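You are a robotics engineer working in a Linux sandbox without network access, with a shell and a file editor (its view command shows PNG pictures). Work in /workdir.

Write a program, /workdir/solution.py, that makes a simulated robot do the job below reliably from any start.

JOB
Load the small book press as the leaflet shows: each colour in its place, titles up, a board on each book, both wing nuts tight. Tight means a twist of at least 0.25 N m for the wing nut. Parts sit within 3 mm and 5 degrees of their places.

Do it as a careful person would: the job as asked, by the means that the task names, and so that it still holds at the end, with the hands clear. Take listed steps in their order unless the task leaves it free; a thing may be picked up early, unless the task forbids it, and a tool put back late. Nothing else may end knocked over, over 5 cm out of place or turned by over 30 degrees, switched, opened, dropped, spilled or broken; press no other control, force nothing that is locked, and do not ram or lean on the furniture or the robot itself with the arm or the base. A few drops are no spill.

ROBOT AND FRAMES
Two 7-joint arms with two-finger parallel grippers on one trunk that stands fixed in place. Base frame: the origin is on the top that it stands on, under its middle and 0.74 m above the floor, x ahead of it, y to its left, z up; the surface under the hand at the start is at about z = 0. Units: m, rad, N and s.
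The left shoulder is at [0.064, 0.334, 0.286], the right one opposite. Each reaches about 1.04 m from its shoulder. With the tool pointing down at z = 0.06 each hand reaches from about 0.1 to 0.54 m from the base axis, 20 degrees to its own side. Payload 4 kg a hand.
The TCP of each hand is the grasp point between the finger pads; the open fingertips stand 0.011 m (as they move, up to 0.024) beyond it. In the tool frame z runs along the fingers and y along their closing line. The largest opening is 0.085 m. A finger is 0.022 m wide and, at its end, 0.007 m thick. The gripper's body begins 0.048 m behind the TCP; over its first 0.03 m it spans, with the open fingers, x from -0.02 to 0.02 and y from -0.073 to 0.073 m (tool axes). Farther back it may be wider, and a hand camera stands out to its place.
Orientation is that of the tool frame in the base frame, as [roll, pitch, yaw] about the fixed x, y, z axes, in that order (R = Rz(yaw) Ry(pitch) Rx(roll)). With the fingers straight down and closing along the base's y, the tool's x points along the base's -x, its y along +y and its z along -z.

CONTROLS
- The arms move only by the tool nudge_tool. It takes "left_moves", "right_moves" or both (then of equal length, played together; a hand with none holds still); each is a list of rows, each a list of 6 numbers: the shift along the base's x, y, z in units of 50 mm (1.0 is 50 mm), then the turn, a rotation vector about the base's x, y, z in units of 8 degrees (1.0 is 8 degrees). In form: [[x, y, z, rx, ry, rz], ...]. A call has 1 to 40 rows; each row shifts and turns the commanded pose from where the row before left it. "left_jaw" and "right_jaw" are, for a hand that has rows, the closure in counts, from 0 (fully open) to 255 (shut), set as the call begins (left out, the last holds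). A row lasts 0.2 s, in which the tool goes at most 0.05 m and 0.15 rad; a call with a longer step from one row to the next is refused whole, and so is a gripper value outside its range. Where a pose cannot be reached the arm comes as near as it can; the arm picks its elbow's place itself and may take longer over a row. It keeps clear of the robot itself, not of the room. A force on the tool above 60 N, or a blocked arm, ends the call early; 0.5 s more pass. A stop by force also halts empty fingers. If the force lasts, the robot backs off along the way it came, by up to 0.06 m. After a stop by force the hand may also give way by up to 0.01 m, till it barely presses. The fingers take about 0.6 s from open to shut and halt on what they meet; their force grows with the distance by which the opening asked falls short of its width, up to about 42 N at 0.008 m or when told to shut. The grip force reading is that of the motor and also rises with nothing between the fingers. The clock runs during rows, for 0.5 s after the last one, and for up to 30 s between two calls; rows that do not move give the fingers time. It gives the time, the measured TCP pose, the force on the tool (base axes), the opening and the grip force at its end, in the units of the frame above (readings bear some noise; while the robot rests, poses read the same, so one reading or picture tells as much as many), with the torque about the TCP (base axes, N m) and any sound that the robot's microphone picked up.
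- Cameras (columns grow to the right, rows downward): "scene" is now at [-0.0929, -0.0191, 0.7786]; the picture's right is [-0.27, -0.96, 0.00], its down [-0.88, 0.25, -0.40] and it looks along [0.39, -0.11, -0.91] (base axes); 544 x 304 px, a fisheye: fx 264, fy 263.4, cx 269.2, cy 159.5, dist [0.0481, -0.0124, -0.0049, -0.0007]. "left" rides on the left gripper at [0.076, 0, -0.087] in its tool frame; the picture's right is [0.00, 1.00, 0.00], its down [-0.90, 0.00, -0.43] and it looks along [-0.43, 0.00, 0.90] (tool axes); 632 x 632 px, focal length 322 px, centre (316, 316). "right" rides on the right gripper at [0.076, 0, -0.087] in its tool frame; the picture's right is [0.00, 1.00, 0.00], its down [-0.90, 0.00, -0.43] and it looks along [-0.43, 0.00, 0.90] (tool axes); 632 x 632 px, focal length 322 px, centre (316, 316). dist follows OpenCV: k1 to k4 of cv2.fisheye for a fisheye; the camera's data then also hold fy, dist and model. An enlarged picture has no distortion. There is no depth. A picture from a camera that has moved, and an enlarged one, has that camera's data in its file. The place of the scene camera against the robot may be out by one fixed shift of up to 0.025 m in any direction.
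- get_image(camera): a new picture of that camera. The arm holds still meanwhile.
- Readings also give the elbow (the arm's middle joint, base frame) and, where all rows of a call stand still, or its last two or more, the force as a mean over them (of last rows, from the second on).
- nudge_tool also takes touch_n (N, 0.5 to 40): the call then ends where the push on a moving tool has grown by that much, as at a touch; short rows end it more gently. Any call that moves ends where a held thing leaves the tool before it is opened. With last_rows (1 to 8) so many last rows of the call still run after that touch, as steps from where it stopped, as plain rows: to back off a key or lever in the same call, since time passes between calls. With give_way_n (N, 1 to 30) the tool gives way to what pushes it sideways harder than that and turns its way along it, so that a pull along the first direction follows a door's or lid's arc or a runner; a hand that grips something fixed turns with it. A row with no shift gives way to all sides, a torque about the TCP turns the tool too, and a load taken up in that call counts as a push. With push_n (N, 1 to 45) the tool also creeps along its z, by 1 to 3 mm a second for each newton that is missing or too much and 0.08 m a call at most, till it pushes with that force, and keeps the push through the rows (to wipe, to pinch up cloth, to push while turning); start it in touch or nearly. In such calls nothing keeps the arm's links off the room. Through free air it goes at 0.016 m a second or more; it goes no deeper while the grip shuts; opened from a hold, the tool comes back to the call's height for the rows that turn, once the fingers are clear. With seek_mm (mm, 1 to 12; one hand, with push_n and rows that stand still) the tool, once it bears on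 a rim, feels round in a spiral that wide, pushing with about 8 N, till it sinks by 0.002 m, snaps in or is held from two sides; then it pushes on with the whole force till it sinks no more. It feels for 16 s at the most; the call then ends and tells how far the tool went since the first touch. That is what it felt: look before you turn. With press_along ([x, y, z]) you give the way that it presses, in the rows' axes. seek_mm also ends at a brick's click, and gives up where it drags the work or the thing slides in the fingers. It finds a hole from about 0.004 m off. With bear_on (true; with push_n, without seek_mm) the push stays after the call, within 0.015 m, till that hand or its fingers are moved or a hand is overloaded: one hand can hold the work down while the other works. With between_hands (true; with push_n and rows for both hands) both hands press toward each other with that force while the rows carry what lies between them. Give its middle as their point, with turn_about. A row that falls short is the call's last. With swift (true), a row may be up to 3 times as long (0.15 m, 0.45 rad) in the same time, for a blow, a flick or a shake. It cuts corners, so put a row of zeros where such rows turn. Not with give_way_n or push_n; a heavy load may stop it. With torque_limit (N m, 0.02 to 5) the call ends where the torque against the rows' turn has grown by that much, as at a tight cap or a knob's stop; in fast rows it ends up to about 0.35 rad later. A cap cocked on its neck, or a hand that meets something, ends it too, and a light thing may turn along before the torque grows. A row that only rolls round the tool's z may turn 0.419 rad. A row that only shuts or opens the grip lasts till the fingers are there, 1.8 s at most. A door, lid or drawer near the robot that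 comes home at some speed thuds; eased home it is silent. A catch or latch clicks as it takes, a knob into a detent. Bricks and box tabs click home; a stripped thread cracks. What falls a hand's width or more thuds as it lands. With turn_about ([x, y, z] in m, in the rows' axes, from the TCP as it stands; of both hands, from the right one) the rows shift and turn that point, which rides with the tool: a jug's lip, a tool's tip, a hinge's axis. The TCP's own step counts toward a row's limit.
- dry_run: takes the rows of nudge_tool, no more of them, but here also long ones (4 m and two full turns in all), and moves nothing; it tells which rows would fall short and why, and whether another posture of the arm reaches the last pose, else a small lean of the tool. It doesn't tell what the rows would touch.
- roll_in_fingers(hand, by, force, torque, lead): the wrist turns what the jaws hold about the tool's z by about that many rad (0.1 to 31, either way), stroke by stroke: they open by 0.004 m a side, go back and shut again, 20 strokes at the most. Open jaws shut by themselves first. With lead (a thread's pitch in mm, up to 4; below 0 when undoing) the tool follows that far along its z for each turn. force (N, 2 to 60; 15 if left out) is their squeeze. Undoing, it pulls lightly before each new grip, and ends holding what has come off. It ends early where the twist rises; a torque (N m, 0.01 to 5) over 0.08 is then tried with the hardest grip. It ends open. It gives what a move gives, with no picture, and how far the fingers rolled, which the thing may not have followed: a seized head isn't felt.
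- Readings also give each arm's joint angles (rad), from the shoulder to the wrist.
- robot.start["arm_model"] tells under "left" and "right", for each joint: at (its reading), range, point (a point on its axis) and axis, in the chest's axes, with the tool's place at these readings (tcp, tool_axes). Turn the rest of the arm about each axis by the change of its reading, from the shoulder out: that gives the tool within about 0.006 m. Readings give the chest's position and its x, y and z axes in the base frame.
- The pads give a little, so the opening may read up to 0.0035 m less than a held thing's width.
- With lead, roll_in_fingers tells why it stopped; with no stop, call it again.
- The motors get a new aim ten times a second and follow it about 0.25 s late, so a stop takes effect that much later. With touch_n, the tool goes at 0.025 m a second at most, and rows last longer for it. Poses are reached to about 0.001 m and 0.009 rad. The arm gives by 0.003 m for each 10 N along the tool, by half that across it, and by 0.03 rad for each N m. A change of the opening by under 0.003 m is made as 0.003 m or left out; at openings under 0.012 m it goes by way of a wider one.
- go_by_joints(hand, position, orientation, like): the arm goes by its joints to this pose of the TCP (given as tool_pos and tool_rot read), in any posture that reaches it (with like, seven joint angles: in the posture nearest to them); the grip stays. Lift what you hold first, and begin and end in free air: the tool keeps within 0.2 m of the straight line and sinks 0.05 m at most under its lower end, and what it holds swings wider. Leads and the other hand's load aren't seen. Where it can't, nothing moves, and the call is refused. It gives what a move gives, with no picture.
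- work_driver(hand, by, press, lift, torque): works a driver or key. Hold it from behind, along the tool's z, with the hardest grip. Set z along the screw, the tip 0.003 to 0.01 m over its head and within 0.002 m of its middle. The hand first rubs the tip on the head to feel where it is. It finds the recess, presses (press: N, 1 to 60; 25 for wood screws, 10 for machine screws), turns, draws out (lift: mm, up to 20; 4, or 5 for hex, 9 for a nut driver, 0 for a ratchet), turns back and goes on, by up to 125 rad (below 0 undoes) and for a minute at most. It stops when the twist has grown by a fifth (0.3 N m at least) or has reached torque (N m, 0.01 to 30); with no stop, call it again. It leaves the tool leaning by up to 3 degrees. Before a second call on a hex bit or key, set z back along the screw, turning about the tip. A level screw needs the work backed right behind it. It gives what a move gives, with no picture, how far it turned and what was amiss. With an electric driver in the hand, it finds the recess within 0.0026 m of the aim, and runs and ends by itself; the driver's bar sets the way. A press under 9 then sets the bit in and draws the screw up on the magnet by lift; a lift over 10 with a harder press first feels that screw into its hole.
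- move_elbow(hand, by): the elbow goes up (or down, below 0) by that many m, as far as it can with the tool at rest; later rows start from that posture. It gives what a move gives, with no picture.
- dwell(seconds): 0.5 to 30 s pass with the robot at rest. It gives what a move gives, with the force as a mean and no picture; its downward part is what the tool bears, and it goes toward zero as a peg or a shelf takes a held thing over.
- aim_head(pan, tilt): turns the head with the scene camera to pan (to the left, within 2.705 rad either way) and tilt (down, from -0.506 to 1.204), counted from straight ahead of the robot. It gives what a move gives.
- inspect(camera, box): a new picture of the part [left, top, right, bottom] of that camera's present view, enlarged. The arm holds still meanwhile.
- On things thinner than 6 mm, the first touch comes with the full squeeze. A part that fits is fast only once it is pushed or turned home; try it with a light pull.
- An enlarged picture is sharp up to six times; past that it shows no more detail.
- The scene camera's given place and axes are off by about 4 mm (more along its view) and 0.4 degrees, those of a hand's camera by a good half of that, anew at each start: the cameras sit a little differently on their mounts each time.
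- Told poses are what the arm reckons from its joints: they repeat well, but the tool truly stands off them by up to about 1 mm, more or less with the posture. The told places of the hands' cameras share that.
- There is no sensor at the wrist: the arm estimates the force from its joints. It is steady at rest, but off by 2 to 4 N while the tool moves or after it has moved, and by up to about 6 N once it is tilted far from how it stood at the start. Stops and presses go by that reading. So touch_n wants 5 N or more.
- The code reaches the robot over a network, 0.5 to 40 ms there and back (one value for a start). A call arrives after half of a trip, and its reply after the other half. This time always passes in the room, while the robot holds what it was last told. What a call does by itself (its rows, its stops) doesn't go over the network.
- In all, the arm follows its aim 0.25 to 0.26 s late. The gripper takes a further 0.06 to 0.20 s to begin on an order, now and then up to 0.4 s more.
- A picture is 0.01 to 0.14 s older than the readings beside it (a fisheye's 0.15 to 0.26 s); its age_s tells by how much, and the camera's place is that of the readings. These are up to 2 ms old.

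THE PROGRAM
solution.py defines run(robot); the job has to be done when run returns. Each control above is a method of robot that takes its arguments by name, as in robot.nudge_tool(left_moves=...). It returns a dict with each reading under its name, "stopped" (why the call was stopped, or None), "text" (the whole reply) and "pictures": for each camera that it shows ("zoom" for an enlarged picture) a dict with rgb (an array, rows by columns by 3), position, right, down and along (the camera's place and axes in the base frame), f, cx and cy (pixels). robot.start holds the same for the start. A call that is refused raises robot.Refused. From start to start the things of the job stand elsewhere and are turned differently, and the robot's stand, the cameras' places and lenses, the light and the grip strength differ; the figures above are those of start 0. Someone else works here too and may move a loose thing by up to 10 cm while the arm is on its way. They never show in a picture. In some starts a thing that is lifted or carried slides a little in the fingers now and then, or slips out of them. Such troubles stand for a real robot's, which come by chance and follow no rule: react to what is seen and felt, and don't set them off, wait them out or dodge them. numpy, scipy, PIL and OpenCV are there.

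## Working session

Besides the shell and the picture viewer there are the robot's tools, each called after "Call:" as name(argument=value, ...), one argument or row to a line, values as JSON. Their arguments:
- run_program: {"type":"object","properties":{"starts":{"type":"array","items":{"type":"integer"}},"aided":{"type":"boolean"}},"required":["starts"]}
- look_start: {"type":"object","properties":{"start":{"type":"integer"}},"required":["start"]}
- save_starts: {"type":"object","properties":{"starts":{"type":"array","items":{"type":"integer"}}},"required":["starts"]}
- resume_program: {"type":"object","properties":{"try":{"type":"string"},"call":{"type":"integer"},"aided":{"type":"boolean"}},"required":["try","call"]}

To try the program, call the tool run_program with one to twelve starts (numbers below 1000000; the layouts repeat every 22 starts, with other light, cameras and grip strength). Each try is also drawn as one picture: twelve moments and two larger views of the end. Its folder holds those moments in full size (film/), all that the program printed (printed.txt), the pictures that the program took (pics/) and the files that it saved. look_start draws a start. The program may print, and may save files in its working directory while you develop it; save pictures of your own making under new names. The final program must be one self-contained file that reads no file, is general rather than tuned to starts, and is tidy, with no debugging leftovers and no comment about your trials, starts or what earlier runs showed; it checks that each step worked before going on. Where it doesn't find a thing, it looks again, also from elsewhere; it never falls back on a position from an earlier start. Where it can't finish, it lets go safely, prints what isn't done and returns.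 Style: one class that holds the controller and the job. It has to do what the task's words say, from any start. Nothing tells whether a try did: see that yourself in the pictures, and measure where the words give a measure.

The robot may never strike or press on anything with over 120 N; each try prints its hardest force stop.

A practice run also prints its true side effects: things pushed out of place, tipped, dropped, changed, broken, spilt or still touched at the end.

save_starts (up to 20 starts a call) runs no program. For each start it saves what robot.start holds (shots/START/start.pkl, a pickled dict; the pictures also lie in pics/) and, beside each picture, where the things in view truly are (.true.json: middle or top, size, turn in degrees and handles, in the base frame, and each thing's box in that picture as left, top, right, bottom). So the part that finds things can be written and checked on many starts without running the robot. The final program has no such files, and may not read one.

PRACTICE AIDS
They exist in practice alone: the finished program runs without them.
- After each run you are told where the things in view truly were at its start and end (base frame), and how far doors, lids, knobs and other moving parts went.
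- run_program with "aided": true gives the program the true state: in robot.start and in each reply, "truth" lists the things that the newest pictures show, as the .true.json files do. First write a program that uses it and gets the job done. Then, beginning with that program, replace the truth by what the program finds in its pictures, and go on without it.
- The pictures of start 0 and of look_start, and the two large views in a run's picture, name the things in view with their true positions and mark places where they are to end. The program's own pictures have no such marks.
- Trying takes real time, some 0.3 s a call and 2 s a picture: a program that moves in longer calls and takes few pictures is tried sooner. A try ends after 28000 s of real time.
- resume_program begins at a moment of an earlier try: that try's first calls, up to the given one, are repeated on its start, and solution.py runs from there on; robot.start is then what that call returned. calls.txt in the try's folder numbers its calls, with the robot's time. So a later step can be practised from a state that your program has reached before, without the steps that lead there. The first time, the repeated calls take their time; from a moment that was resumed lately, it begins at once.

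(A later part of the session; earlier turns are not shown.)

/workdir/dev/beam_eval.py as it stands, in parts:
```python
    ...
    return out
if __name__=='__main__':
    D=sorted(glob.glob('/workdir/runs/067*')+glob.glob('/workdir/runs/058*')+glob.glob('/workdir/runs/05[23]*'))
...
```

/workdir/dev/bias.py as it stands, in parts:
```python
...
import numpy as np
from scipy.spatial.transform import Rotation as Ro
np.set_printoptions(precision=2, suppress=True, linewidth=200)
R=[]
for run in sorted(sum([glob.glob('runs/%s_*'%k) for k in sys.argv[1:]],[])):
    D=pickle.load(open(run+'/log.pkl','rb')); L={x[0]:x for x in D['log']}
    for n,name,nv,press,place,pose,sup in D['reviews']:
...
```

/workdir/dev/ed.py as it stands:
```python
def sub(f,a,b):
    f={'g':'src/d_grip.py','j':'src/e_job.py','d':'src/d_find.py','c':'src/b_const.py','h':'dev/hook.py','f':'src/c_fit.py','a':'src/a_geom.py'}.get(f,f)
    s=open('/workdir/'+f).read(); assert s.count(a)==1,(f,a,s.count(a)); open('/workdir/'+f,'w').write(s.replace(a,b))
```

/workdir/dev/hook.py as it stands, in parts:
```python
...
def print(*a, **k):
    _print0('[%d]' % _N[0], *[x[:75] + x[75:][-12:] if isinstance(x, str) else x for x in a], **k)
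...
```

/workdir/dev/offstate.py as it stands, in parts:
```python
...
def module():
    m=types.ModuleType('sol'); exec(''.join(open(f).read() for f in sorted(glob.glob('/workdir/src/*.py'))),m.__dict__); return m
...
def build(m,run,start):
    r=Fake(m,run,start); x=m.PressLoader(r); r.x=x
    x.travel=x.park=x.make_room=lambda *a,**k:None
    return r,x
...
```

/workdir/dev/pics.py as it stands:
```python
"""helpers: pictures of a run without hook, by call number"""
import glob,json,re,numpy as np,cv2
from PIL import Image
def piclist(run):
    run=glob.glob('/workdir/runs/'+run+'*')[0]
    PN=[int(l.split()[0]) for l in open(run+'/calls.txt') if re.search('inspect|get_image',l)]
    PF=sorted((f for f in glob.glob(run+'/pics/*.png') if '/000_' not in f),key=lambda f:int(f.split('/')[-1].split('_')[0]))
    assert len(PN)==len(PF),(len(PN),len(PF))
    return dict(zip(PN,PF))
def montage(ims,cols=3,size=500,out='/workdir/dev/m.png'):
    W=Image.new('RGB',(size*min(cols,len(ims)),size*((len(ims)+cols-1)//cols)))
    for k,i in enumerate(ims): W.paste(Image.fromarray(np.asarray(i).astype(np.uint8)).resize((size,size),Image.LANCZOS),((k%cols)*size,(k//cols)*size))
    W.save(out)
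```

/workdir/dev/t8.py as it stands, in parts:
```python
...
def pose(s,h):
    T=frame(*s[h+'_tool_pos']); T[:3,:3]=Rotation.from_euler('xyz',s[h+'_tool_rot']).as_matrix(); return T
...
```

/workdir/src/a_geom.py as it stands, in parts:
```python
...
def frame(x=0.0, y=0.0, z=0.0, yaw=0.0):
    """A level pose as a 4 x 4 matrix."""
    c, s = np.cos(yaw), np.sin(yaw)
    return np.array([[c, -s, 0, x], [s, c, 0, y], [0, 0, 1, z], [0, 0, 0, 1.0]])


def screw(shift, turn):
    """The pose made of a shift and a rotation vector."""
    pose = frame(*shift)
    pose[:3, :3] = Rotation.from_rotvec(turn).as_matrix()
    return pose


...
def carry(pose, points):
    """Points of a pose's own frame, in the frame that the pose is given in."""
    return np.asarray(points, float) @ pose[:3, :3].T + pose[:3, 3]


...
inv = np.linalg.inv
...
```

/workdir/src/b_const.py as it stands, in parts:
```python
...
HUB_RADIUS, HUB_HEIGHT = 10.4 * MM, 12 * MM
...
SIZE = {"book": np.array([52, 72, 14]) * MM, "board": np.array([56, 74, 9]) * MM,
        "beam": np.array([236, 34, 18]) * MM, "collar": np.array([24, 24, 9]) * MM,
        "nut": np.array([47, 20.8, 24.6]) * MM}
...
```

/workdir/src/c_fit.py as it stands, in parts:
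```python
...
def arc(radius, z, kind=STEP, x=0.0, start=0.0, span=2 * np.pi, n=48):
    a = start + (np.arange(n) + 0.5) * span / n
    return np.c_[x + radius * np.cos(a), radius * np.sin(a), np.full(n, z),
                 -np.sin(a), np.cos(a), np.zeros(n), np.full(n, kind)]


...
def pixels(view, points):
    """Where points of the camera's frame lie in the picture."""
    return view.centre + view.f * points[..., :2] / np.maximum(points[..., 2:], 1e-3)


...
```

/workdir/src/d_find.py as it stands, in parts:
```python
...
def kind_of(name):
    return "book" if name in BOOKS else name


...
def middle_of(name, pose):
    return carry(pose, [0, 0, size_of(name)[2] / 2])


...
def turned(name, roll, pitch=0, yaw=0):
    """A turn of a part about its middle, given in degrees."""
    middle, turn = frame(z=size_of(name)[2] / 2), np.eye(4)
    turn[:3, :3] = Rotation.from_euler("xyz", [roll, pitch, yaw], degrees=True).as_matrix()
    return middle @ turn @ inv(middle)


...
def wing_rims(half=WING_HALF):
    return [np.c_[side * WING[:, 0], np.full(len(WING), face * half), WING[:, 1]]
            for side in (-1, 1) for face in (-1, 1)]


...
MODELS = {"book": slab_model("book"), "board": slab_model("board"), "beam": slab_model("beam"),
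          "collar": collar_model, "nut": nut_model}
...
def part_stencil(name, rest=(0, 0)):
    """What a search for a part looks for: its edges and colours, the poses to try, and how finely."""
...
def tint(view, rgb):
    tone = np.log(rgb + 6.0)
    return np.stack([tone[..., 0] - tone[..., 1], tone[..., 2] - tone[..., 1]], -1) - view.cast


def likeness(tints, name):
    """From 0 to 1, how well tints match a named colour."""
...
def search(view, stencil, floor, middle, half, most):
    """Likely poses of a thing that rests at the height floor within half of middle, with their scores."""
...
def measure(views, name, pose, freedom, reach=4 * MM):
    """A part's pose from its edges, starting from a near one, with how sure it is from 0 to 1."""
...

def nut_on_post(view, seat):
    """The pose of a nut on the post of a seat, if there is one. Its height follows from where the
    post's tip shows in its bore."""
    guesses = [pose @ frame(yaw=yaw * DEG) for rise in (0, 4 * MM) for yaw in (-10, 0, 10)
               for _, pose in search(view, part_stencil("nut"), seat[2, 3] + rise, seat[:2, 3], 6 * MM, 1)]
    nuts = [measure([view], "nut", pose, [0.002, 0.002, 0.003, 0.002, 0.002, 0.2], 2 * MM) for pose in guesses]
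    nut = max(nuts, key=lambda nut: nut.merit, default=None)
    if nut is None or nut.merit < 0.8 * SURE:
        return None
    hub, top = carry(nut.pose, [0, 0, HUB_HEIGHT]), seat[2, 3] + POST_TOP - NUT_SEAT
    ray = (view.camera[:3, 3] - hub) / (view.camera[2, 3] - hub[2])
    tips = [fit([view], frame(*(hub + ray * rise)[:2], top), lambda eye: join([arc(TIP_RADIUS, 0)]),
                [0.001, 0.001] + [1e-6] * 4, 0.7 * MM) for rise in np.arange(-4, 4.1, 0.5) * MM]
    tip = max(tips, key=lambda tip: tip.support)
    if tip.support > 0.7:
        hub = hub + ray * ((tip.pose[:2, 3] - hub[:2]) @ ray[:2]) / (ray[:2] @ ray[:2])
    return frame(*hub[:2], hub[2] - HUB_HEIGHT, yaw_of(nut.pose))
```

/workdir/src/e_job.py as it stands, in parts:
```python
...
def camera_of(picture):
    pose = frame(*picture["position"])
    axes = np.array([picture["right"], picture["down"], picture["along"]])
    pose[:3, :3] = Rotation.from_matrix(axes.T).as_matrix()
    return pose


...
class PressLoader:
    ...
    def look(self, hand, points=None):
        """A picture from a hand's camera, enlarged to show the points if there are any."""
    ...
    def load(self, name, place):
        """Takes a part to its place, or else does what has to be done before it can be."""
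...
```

```bash
cd /workdir && cat > dev/t152.py <<'E'
import sys,time; sys.path.insert(0,'/workdir/dev')
from offstate import *
from itertools import product
np.set_printoptions(precision=4,suppress=True,linewidth=200)
m=module(); r,x=build(m,'073_start152',152)
vars(x).update(pickle.load(open('/workdir/dev/s152.pkl','rb')))
def views(ns,h='left'):
    r.queue=list(ns); return [x.look(h) for n in ns]
def draw(vs,part):
    ims=[]
    for v in vs:
        im=v.image.astype(np.uint8).copy(); tc=m.inv(v.camera)@part.pose
        for u in m.pixels(v,m.carry(tc,m.MODELS[m.kind_of(part.name)](m.inv(tc)[:3,3])[:,:3])): cv2.circle(im,(int(u[0]),int(u[1])),2,(255,0,255),-1)
        ims.append(im)
    return ims
E
python - <<'E'
import sys; sys.path.insert(0,'/workdir/dev')
from t152 import *
rests=[(roll,pitch) for pitch,step in((0,30),(30,30),(60,60),(90,360)) for roll in range(0,360 if pitch else 181,step)]
print(len(rests))
ims=[]
for ns in ((534,536),(538,540),(528,530,532)):
    vs=views(ns); t=time.process_time()
    G=[(s,p,rest) for rest,v in product(rests,vs) for s,p in m.search(v,m.part_stencil('nut',rest),m.TRAY_FLOOR,np.array([0.495,0.055]),0.02,1)]
    G.sort(key=lambda g:-g[0]); t1=time.process_time()
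    parts=[]
    for s,p,rest in G[:12]:
        q=m.measure(vs,'nut',p,[0.01]*3+[0.25]*3,7*m.MM); parts.append(q)
        print(ns,rest,'%.2f'%s,'sup %.2f merit %.2f'%(q.support,q.merit),m.middle_of('nut',q.pose),q.pose[2,:3])
    print('time',t1-t,time.process_time()-t1)
    ims+=draw(vs[:2],max(parts,key=lambda q:q.support))
montage(ims[:4],4,450)
E
```

```text
26
(534, 536) (120, 60) 0.41 sup 0.53 merit 0.53 [0.4993 0.0588 0.0276] [-0.8709  0.4283 -0.2408]
(534, 536) (150, 30) 0.41 sup 0.46 merit 0.46 [0.4978 0.0617 0.0249] [-0.4861  0.4184 -0.7672]
(534, 536) (0, 60) 0.39 sup 0.53 merit 0.53 [0.5015 0.055  0.0218] [-0.8353  0.0071  0.5498]
(534, 536) (0, 90) 0.38 sup 0.47 merit 0.47 [0.4968 0.0592 0.0258] [-0.9999  0.0004  0.0108]
(534, 536) (180, 60) 0.37 sup 0.44 merit 0.43 [0.5038 0.0592 0.0276] [-0.842  -0.0439 -0.5377]
(534, 536) (330, 30) 0.37 sup 0.44 merit 0.44 [0.4965 0.0581 0.0231] [-0.5004 -0.4866  0.7161]
(534, 536) (240, 30) 0.37 sup 0.43 merit 0.43 [0.4973 0.0601 0.0207] [-0.5709 -0.683  -0.4556]
(534, 536) (300, 60) 0.37 sup 0.63 merit 0.63 [0.4995 0.059  0.0236] [-0.8454 -0.4643  0.264 ]
(534, 536) (210, 30) 0.37 sup 0.53 merit 0.53 [0.5011 0.0609 0.0223] [-0.4634 -0.3966 -0.7924]
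(534, 536) (240, 60) 0.35 sup 0.43 merit 0.43 [0.4997 0.058  0.0269] [-0.8422 -0.4855 -0.2343]
(534, 536) (180, 30) 0.35 sup 0.51 merit 0.50 [0.5013 0.0612 0.0245] [-0.4787  0.0941 -0.8729]
(534, 536) (90, 30) 0.35 sup 0.54 merit 0.54 [0.5038 0.0576 0.0188] [-0.5364  0.8429  0.0423]
time 4.957073317 0.8294268169999999
(538, 540) (240, 60) 0.46 sup 0.50 merit 0.50 [0.5018 0.0565 0.0277] [-0.868  -0.4388 -0.2327]
(538, 540) (120, 60) 0.41 sup 0.53 merit 0.53 [0.4994 0.0592 0.0297] [-0.8965  0.4    -0.1905]
(538, 540) (0, 90) 0.39 sup 0.45 merit 0.45 [0.4945 0.0577 0.0239] [-0.9994 -0.0282  0.0194]
(538, 540) (150, 30) 0.39 sup 0.49 merit 0.49 [0.4975 0.0611 0.0243] [-0.4854  0.4369 -0.7573]
(538, 540) (210, 30) 0.38 sup 0.51 merit 0.51 [0.5012 0.0612 0.0205] [-0.5155 -0.392  -0.762 ]
(538, 540) (300, 60) 0.38 sup 0.58 merit 0.58 [0.5    0.0617 0.0227] [-0.8852 -0.3734  0.2773]
(538, 540) (300, 60) 0.37 sup 0.54 merit 0.54 [0.4967 0.0605 0.021 ] [-0.8855 -0.3823  0.264 ]
(538, 540) (0, 60) 0.37 sup 0.41 merit 0.41 [0.4984 0.056  0.0207] [-0.8601  0.0567  0.507 ]
(538, 540) (0, 90) 0.36 sup 0.54 merit 0.54 [0.4985 0.0604 0.0256] [-0.9937 -0.0089  0.1113]
(538, 540) (330, 30) 0.35 sup 0.50 merit 0.50 [0.4965 0.0602 0.0207] [-0.5676 -0.4223  0.7067]
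(538, 540) (60, 60) 0.35 sup 0.45 merit 0.45 [0.502  0.0608 0.025 ] [-0.8207  0.4916  0.2912]
(538, 540) (180, 60) 0.35 sup 0.52 merit 0.52 [0.5024 0.0589 0.0256] [-0.8354  0.0079 -0.5496]
time 5.12438547 0.6249694530000003
(528, 530, 532) (180, 60) 0.46 sup 0.55 merit 0.55 [0.4969 0.0594 0.0275] [-0.8742  0.0433 -0.4836]
(528, 530, 532) (0, 60) 0.44 sup 0.68 merit 0.68 [0.4976 0.0619 0.0224] [-0.921  -0.0388  0.3875]
(528, 530, 532) (0, 90) 0.42 sup 0.59 merit 0.59 [0.4971 0.063  0.0261] [-0.9951 -0.0184  0.0974]
(528, 530, 532) (180, 30) 0.40 sup 0.53 merit 0.53 [0.4967 0.0616 0.0235] [-0.4774 -0.0471 -0.8774]
(528, 530, 532) (300, 60) 0.39 sup 0.55 merit 0.55 [0.4888 0.0601 0.0253] [-0.8717 -0.439   0.218 ]
(528, 530, 532) (300, 60) 0.39 sup 0.72 merit 0.72 [0.4972 0.0608 0.023 ] [-0.8927 -0.3637  0.266 ]
(528, 530, 532) (240, 60) 0.39 sup 0.53 merit 0.53 [0.4974 0.0589 0.0246] [-0.8753 -0.4559 -0.161 ]
(528, 530, 532) (0, 90) 0.38 sup 0.59 merit 0.59 [0.5039 0.0614 0.0252] [-0.9954 -0.0343  0.0895]
(528, 530, 532) (0, 30) 0.38 sup 0.59 merit 0.59 [0.4986 0.0581 0.0208] [-0.4885 -0.0432  0.8715]
(528, 530, 532) (210, 30) 0.38 sup 0.54 merit 0.54 [0.4991 0.0623 0.0235] [-0.4721 -0.3823 -0.7943]
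(528, 530, 532) (180, 60) 0.38 sup 0.60 merit 0.60 [0.5045 0.0568 0.0255] [-0.8887 -0.0421 -0.4566]
(528, 530, 532) (240, 60) 0.38 sup 0.48 merit 0.48 [0.5012 0.0587 0.0259] [-0.8553 -0.4598 -0.2388]
time 6.8915877850000005 0.7387090530000009
```

View /workdir/dev/m.png

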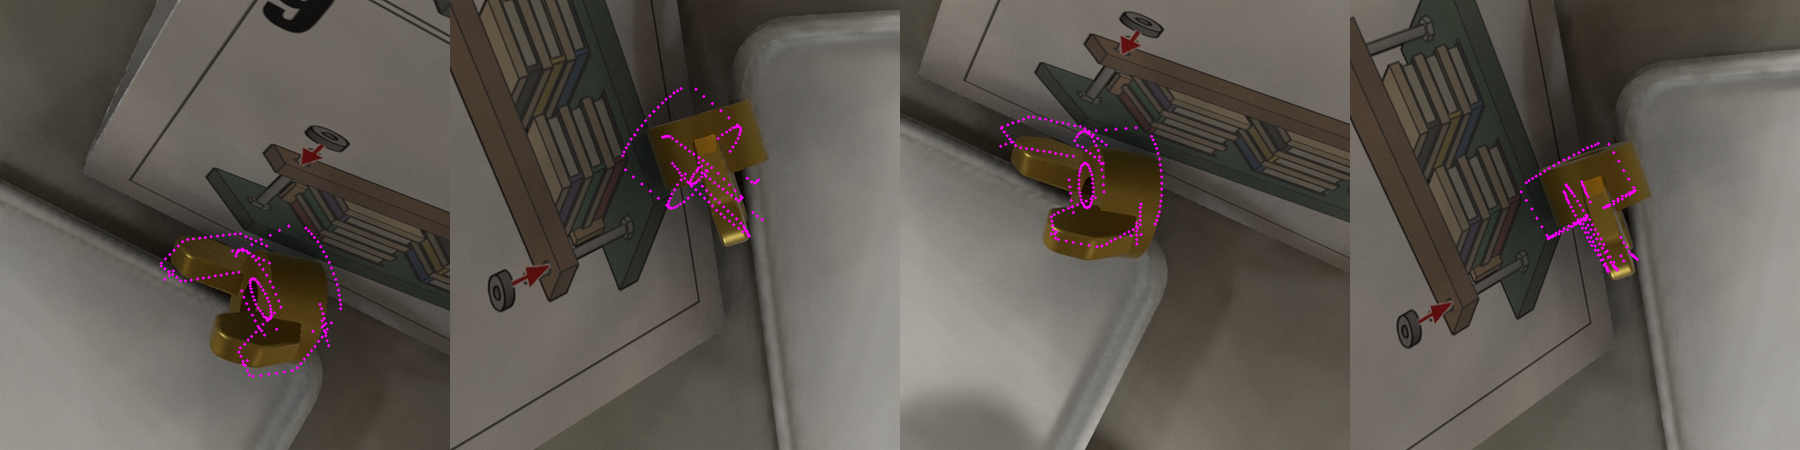

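```bash
cd /workdir && python - <<'E'
import sys; sys.path.insert(0,'/workdir/dev')
from t152 import *
MM=m.MM
rests=[(roll,pitch) for pitch,step in((0,30),(30,30),(60,60),(90,360)) for roll in range(0,360 if pitch else 181,step)]
def climb(vs,name,part):
    for _ in range(6):
        nxt=max((m.measure(vs,name,part.pose@m.turned(name,*turn),[0.005]*3+[0.1]*3,3*MM) for turn in np.vstack([np.eye(3),-np.eye(3)])*9),key=lambda q:q.support)
        if nxt.support<=part.support: break
        part=nxt
    return part
ims=[]
for ns in ((534,536),(538,540),(563,565),(528,530,532)):
    vs=views(ns)
    G=[(s,p,rest) for rest,v in product(rests,vs) for s,p in m.search(v,m.part_stencil('nut',rest),m.TRAY_FLOOR,np.array([0.495,0.055]),0.02,1)]
    G.sort(key=lambda g:-g[0]); t1=time.process_time()
    parts=[m.measure(vs,'nut',p,[0.01]*3+[0.25]*3,7*m.MM) for s,p,rest in G[:30]]
    parts.sort(key=lambda q:-q.support); out=[]
    for q0 in parts[:6]:
        q=climb(vs,'nut',q0); out.append(q)
        print(ns,'%.2f -> %.2f'%(q0.support,q.support),m.middle_of('nut',q.pose),q.pose[2,:3])
    print('time',time.process_time()-t1)
    ims+=draw(vs[:2],max(out,key=lambda q:q.support))
montage(ims[:4],4,450)
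E
```

```text
(534, 536) 0.64 -> 0.65 [0.5002 0.0541 0.016 ] [-0.0911 -0.0925  0.9915]
(534, 536) 0.63 -> 0.63 [0.4995 0.059  0.0236] [-0.8454 -0.4643  0.264 ]
(534, 536) 0.61 -> 0.61 [0.5011 0.0562 0.0153] [-0.119   0.4741 -0.8724]
(534, 536) 0.58 -> 0.62 [0.4992 0.0617 0.0232] [-0.8376 -0.4175  0.3523]
(534, 536) 0.54 -> 0.62 [0.5042 0.0573 0.0192] [-0.4148  0.9038  0.1058]
(534, 536) 0.54 -> 0.56 [0.5027 0.0586 0.0236] [-0.8851 -0.3992 -0.2392]
time 3.696050185
(538, 540) 0.61 -> 0.61 [0.5039 0.0593 0.0194] [-0.5147  0.8554  0.0584]
(538, 540) 0.61 -> 0.61 [0.5    0.0545 0.0146] [-0.0274 -0.0717  0.997 ]
(538, 540) 0.58 -> 0.65 [0.5001 0.0611 0.022 ] [-0.969  -0.1454  0.1997]
(538, 540) 0.54 -> 0.54 [0.4985 0.0604 0.0256] [-0.9937 -0.0089  0.1113]
(538, 540) 0.54 -> 0.78 [0.4978 0.0606 0.0217] [-0.9384 -0.2275  0.2602]
(538, 540) 0.54 -> 0.54 [0.4976 0.0606 0.0223] [-0.5054  0.0494 -0.8615]
time 3.3514903270000005
(563, 565) 0.62 -> 0.64 [0.4996 0.0614 0.0225] [-0.9417 -0.2149  0.2589]
(563, 565) 0.62 -> 0.64 [0.4996 0.0614 0.0225] [-0.9417 -0.2149  0.2589]
(563, 565) 0.61 -> 0.61 [0.4997 0.0547 0.0152] [-0.0577 -0.1002  0.9933]
(563, 565) 0.59 -> 0.67 [0.5043 0.0573 0.0168] [-0.7152  0.6792 -0.1649]
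(563, 565) 0.58 -> 0.58 [0.4992 0.0576 0.0201] [-0.5261 -0.7699  0.3611]
(563, 565) 0.57 -> 0.69 [0.5024 0.0557 0.0179] [-0.2313  0.4441 -0.8656]
time 4.762537535
(528, 530, 532) 0.72 -> 0.85 [0.4976 0.0609 0.0224] [-0.9498 -0.2123  0.23  ]
(528, 530, 532) 0.68 -> 0.85 [0.4977 0.0609 0.0225] [-0.9493 -0.2166  0.228 ]
(528, 530, 532) 0.67 -> 0.71 [0.4976 0.0609 0.0228] [-0.9283  0.2914  0.2309]
(528, 530, 532) 0.62 -> 0.62 [0.4973 0.0585 0.0259] [-1.     -0.0032  0.0007]
(528, 530, 532) 0.60 -> 0.63 [0.4997 0.0487 0.0283] [-0.8319  0.2112 -0.5132]
(528, 530, 532) 0.60 -> 0.60 [0.5045 0.0568 0.0255] [-0.8887 -0.0421 -0.4566]
time 4.185658080999996
```

View /workdir/dev/m.png

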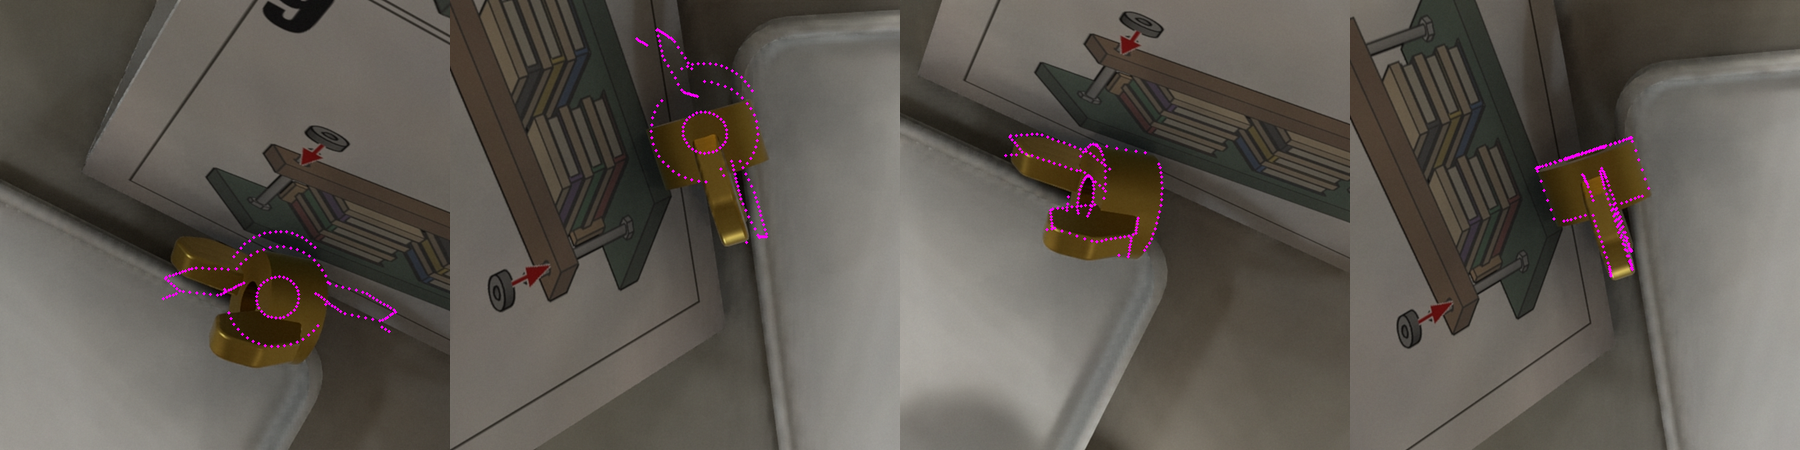

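```bash
cd /workdir && python - <<'E'
import sys; sys.path.insert(0,'dev')
from ed import sub
sub('a','''from scipy.spatial.transform import Rotation
''','''from scipy.optimize import differential_evolution
from scipy.spatial.transform import Rotation
''')
sub('d','''def nut_on_post(view, seat):
''','''def nut_by_colour(views, near):
    """The pose, turned anyhow and close to a given one, in which a nut covers the brass in the pictures best."""
    rims = wing_rims()
    pieces = [np.vstack([arc(HUB_RADIUS, z, n=16)[:, :3] for z in (0, HUB_HEIGHT)]), np.vstack(rims[:2]), np.vstack(rims[2:])]
    middle, charts = middle_of("nut", near), []
    for view in views:
        brass = (likeness(tint(view, view.image), "nut") - 0.4) * view.clear
        shrink = np.linalg.norm(view.camera[:3, 3] - middle) / view.f / (0.7 * MM)
        small = SimpleNamespace(f=view.f * shrink, centre=(view.centre + 0.5) * shrink - 0.5)
        charts.append((small, inv(view.camera), cv2.resize(brass, None, fx=shrink, fy=shrink, interpolation=cv2.INTER_AREA)))

    def pose_of(change):
        return frame(*middle + change[:3]) @ screw([0, 0, 0], change[3:]) @ frame(z=-SIZE["nut"][2] / 2)

    def misfit(change):
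        pose, total = pose_of(change), 0.0
        for small, to_camera, brass in charts:
            covered = np.zeros(brass.shape, np.uint8)
            for piece in pieces:
                uv = pixels(small, carry(to_camera @ pose, piece))
                cv2.fillConvexPoly(covered, cv2.convexHull((uv * 16).astype(np.int32)), 1, shift=4)
            total -= brass[covered > 0].sum()
        return total

    bounds = [(-15 * MM, 15 * MM)] * 3 + [(-np.pi, np.pi)] * 3
    return [pose_of(differential_evolution(misfit, bounds, maxiter=80, tol=0.003, seed=seed, polish=False).x) for seed in range(3)]


def nut_on_post(view, seat):
''')
E
python - <<'E'
import sys; sys.path.insert(0,'/workdir/dev')
from t152 import *
MM=m.MM
ims=[]
for ns in ((534,536),(538,540),(563,565),(528,530,532)):
    vs=views(ns); t1=time.process_time(); out=[]
    for p in m.nut_by_colour(vs,m.frame(0.503,0.054,0.003)):
        q=m.measure(vs,'nut',p,[0.005]*3+[0.1]*3,2*MM); out.append(q)
        print(ns,m.middle_of('nut',p),p[2,:3],'-> %.2f'%(q.support),m.middle_of('nut',q.pose),q.pose[2,:3])
    print('time',time.process_time()-t1)
    ims+=draw(vs[:2],max(out,key=lambda q:q.support))
montage(ims[:4],4,450)
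E
```

```text
(534, 536) [0.4977 0.0608 0.0227] [-0.9498 -0.2085  0.2331] -> 0.88 [0.4977 0.0607 0.0225] [-0.9497 -0.2226  0.2204]
(534, 536) [0.4976 0.0608 0.0223] [0.9505 0.2082 0.2309] -> 0.88 [0.4977 0.0607 0.0225] [0.9497 0.2226 0.2203]
(534, 536) [0.4995 0.0567 0.0124] [ 0.2158  0.1429 -0.9659] -> 0.40 [0.4997 0.0567 0.0128] [ 0.224   0.1291 -0.966 ]
time 1.8873692469999999
(538, 540) [0.4976 0.061  0.0221] [0.9401 0.2151 0.2644] -> 0.78 [0.4977 0.0606 0.0223] [0.9435 0.2278 0.2409]
(538, 540) [0.4976 0.0609 0.0222] [-0.9381 -0.2246  0.2636] -> 0.78 [0.4977 0.0606 0.0222] [-0.9399 -0.2317  0.2509]
(538, 540) [0.4976 0.0612 0.022 ] [-0.9381 -0.2147  0.2719] -> 0.79 [0.4977 0.0607 0.0225] [-0.9462 -0.2243  0.2332]
time 2.2291232909999996
(563, 565) [0.4974 0.0607 0.0227] [-0.9428 -0.2136  0.2558] -> 0.81 [0.4975 0.0607 0.0225] [-0.9448 -0.2203  0.2424]
(563, 565) [0.4974 0.0608 0.0229] [-0.9447 -0.21    0.2519] -> 0.81 [0.4975 0.0607 0.0228] [-0.9472 -0.22    0.2331]
(563, 565) [0.4974 0.0607 0.0226] [0.9409 0.2227 0.2553] -> 0.81 [0.4975 0.0607 0.0224] [0.941  0.2272 0.2507]
time 2.3954639459999996
(528, 530, 532) [0.4978 0.0606 0.0226] [0.9511 0.2021 0.2335] -> 0.85 [0.4977 0.0609 0.0226] [0.9491 0.2153 0.23  ]
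(528, 530, 532) [0.4978 0.0607 0.0222] [-0.9481 -0.1967  0.2497] -> 0.87 [0.4976 0.0609 0.0226] [-0.9483 -0.2125  0.2356]
(528, 530, 532) [0.4978 0.0605 0.0226] [0.9535 0.2002 0.2253] -> 0.86 [0.4976 0.0609 0.0226] [0.9491 0.2151 0.2301]
time 6.929081734
```

View /workdir/dev/m.png

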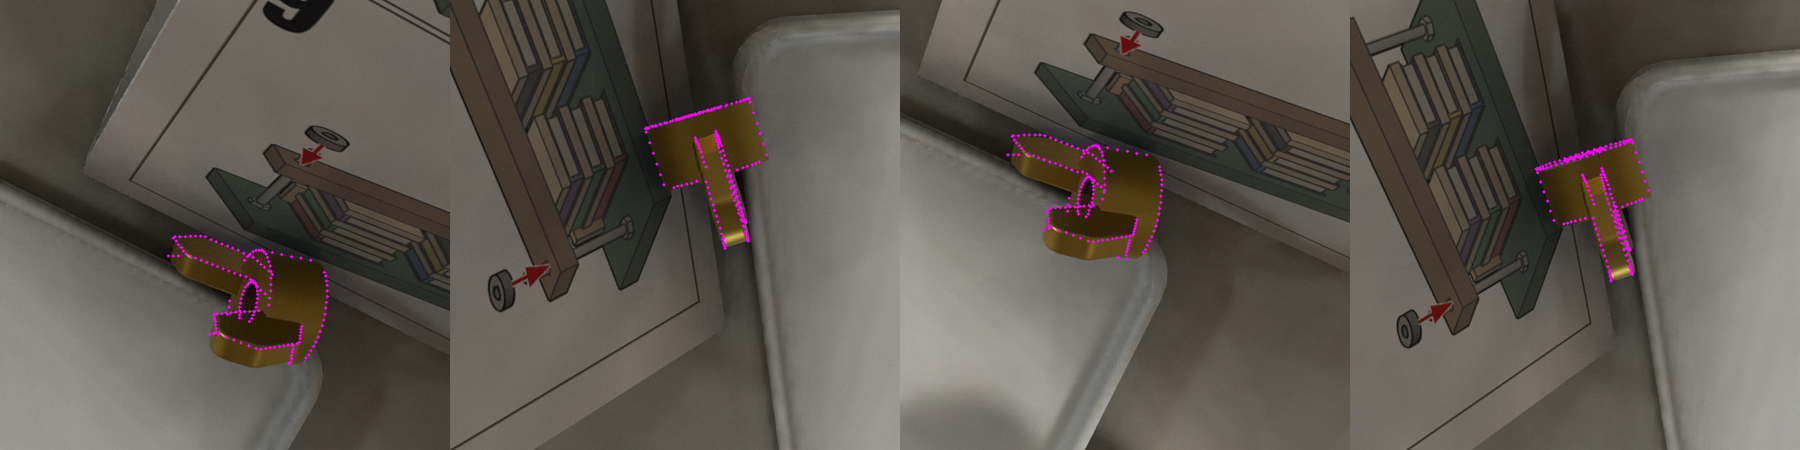

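```bash
cd /workdir && cat > dev/nuthunts.py <<'E'
import sys,time,os; sys.path.insert(0,'/workdir/dev')
from offstate import *
from itertools import product
from multiprocessing import Pool
np.set_printoptions(precision=3,suppress=True,linewidth=200)
m=module(); MM=m.MM
def cases():
    for run in sorted(glob.glob('/workdir/runs/0[4-7]*')):
        if not os.path.exists(run+'/log.pkl'): continue
        if 'hunt nut' not in open(run+'/printed.txt').read(): continue
        D=pickle.load(open(run+'/log.pkl','rb'))
        for h in D.get('hunts',[])[:]:
            if h[1]=='nut' and len(h)>4: yield run,h
def one(c):
    run,h=c; cv2.setNumThreads(1)
    try: P=piclist(os.path.basename(run))
    except Exception as e: return None
    S=pickle.loads(h[3]); D=pickle.load(open(run+'/log.pkl','rb')); L={x[0]:x for x in D['log']}
    ns=[n for n in sorted(P) if h[0]<n<=h[4]][3:5]
    if len(ns)<2 or any(n not in L or L[n][1]!='inspect' for n in ns): return None
    vs=[]
    for n in ns:
        hand=L[n][2]['camera']; j=json.load(open(P[n].replace('.png','.json'))); im=np.array(Image.open(P[n]).convert('RGB')).astype(np.float32)
        vs.append(m.SimpleNamespace(image=im,camera=m.camera_of(j)@S['mend'][hand],f=j['f'],centre=np.array([j['cx'],j['cy']])-.5,clear=np.ones(im.shape[:2],bool),blurred={},cast=S['cast'][hand]))
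    # the point both cameras look at
    A=sum(np.eye(3)-np.outer(v.camera[:3,2],v.camera[:3,2]) for v in vs); b=sum((np.eye(3)-np.outer(v.camera[:3,2],v.camera[:3,2]))@v.camera[:3,3] for v in vs)
    mid=np.linalg.solve(A,b); t=time.process_time()
    qs=[m.measure(vs,'nut',p,[0.005]*3+[0.1]*3,3*MM) for p in m.nut_by_colour(vs,m.frame(*mid-[0,0,0.012]))]
    best=max(qs,key=lambda q:q.support); v=vs[0]
    im=v.image.astype(np.uint8).copy(); tc=m.inv(v.camera)@best.pose
    for u in m.pixels(v,m.carry(tc,m.MODELS['nut'](m.inv(tc)[:3,3])[:,:3])): cv2.circle(im,(int(u[0]),int(u[1])),3,(255,0,255),-1)
    return '%s %d %s %s up %s %.0fs'%(run[14:],ns[0],[round(float(q.support),2) for q in qs],m.middle_of('nut',best.pose),best.pose[2,:3],time.process_time()-t),im
if __name__=='__main__':
    C=list(cases()); print(len(C))
    with Pool(4) as p: R=[r for r in p.map(one,C[:40]) if r]
    for r in R: print(r[0])
    montage([r[1] for r in R][:24],8,220)
E
timeout 550 python dev/nuthunts.py
```

```text
29
053_start84 409 [0.35, 0.29, 0.34] [0.403 0.112 0.062] up [0.858 0.496 0.138] 3s
053_start87 520 [0.0, 0.0, 0.0] [0.445 0.237 0.065] up [-0.478 -0.869 -0.131] 0s
053_start90 289 [0.34, 0.36, 0.27] [0.379 0.17  0.061] up [-0.864 -0.492  0.105] 3s
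053_start90 564 [0.0, 0.0, 0.0] [0.438 0.077 0.086] up [ 0.429 -0.3   -0.852] 1s
053_start90 592 [0.0, 0.0, 0.0] [0.437 0.062 0.091] up [ 0.91  -0.407 -0.084] 3s
053_start90 625 [0.35, 0.3, 0.27] [0.452 0.086 0.064] up [-0.502 -0.033  0.864] 3s
053_start90 719 [0.47, 0.51, 0.58] [ 0.428 -0.148  0.09 ] up [-0.079 -0.18   0.981] 3s
053_start90 733 [0.53, 0.51, 0.55] [ 0.43  -0.147  0.084] up [-0.545  0.273 -0.793] 3s
053_start90 750 [0.0, 0.0, 0.0] [0.282 0.143 0.071] up [ 0.679 -0.545 -0.493] 1s
053_start90 777 [0.27, 0.25, 0.27] [0.269 0.076 0.064] up [-0.872  0.203  0.445] 3s
053_start90 805 [0.46, 0.51, 0.49] [0.286 0.113 0.088] up [0.622 0.729 0.284] 3s
053_start90 838 [0.33, 0.23, 0.27] [0.287 0.097 0.079] up [-0.985  0.164 -0.049] 3s
053_start90 866 [0.34, 0.27, 0.46] [0.288 0.101 0.087] up [-0.912 -0.064  0.405] 3s
053_start90 899 [0.27, 0.18, 0.18] [0.371 0.078 0.061] up [-0.869  0.257  0.423] 3s
058_start100 384 [0.24, 0.32, 0.26] [0.386 0.144 0.063] up [-0.918 -0.381  0.109] 3s
058_start107 389 [0.38, 0.28, 0.4] [0.383 0.241 0.057] up [-0.906 -0.398  0.144] 3s
```

View /workdir/dev/m.png

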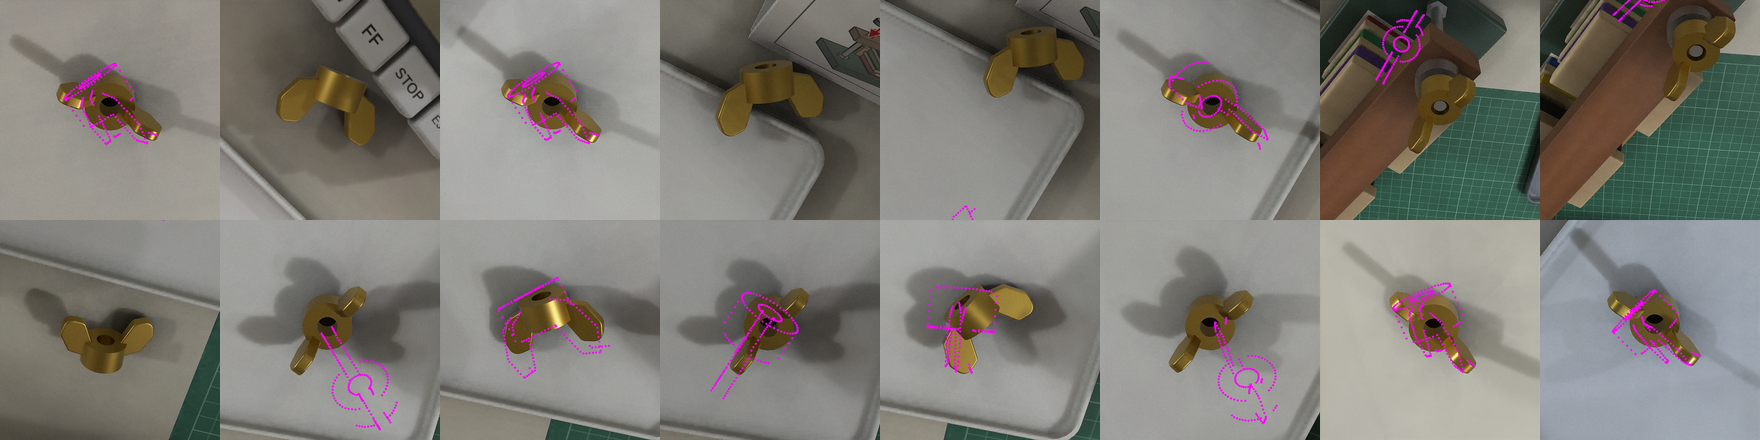

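```bash
cd /workdir && python - <<'E'
s=open('dev/nuthunts.py').read()
a=s.index("    A=sum("); b=s.index("    mid=np")
s=s[:a]+'''    def ray(v):
        d=v.camera[:3,:3]@np.r_[(np.array(v.image.shape[1::-1])/2-v.centre)/v.f,1]; return d/np.linalg.norm(d)
    Ms=[np.eye(3)-np.outer(ray(v),ray(v)) for v in vs]; A=sum(Ms); b=sum(M@v.camera[:3,3] for M,v in zip(Ms,vs))
'''+s[b:]
open('dev/nuthunts.py','w').write(s)
E
timeout 550 python dev/nuthunts.py
```

```text
29
053_start84 409 [0.92, 0.92, 0.55] [0.388 0.106 0.016] up [ 0.013 -0.02   1.   ] 2s
053_start87 520 [0.79, 0.79, 0.8] [0.519 0.266 0.011] up [-0.272  0.962 -0.007] 2s
053_start90 289 [0.91, 0.51, 0.53] [0.365 0.163 0.017] up [ 0.016 -0.008  1.   ] 3s
053_start90 564 [0.83, 0.85, 0.85] [0.496 0.062 0.01 ] up [-0.281  0.96  -0.002] 2s
053_start90 592 [0.46, 0.48, 0.46] [0.493 0.066 0.029] up [-0.491  0.768  0.41 ] 3s
053_start90 625 [0.53, 0.52, 0.5] [0.437 0.082 0.005] up [ 0.563 -0.009 -0.826] 2s
053_start90 719 [0.44, 0.46, 0.38] [ 0.429 -0.173  0.147] up [-0.073  0.299  0.951] 3s
053_start90 733 [0.42, 0.44, 0.39] [ 0.43  -0.166  0.152] up [-0.876  0.445  0.187] 3s
053_start90 750 [0.91, 0.91, 0.91] [0.179 0.14  0.01 ] up [0.259 0.966 0.003] 2s
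053_start90 777 [0.95, 0.95, 0.96] [0.27  0.088 0.016] up [ 0.01 -0.01  1.  ] 2s
053_start90 805 [0.9, 0.9, 0.9] [0.259 0.104 0.014] up [-0.262 -0.965 -0.002] 2s
053_start90 838 [0.93, 0.53, 0.93] [0.27  0.089 0.016] up [-0.012  0.014  1.   ] 2s
053_start90 866 [0.89, 0.9, 0.91] [0.264 0.087 0.014] up [-0.277  0.961 -0.002] 2s
053_start90 899 [0.96, 0.96, 0.97] [0.368 0.091 0.016] up [-0.012  0.011  1.   ] 2s
058_start100 384 [0.42, 0.43, 0.82] [0.37  0.137 0.016] up [0.015 0.002 1.   ] 3s
058_start107 389 [0.54, 0.54, 0.83] [0.374 0.234 0.016] up [0.025 0.011 1.   ] 2s
```

View /workdir/dev/m.png

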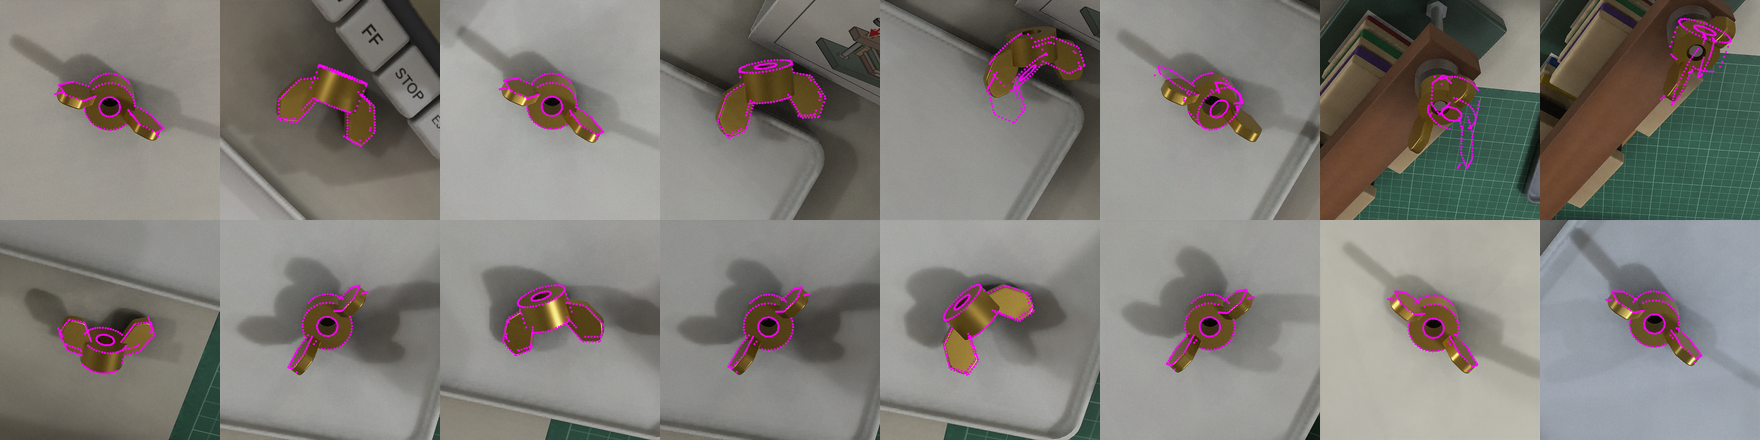

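```bash
cd /workdir && ls && wc -l src/*.py && cat build.sh && grep -n "nut_by_colour" -r src
```

```text
__pycache__
build.sh
chaos.sh
dev
old
pics
runs
shots
solution.py
src
start0
   70 src/a_geom.py
   71 src/b_const.py
  143 src/c_fit.py
  499 src/d_find.py
  169 src/d_grip.py
  894 src/e_job.py
 1846 total
#!/bin/bash
cd /workdir
cat src/*.py > solution.py
if [ "$1" != final ]; then cat dev/hook.py >> solution.py; fi
python3 -m py_compile solution.py && echo built
src/d_find.py:455:def nut_by_colour(views, near):
```

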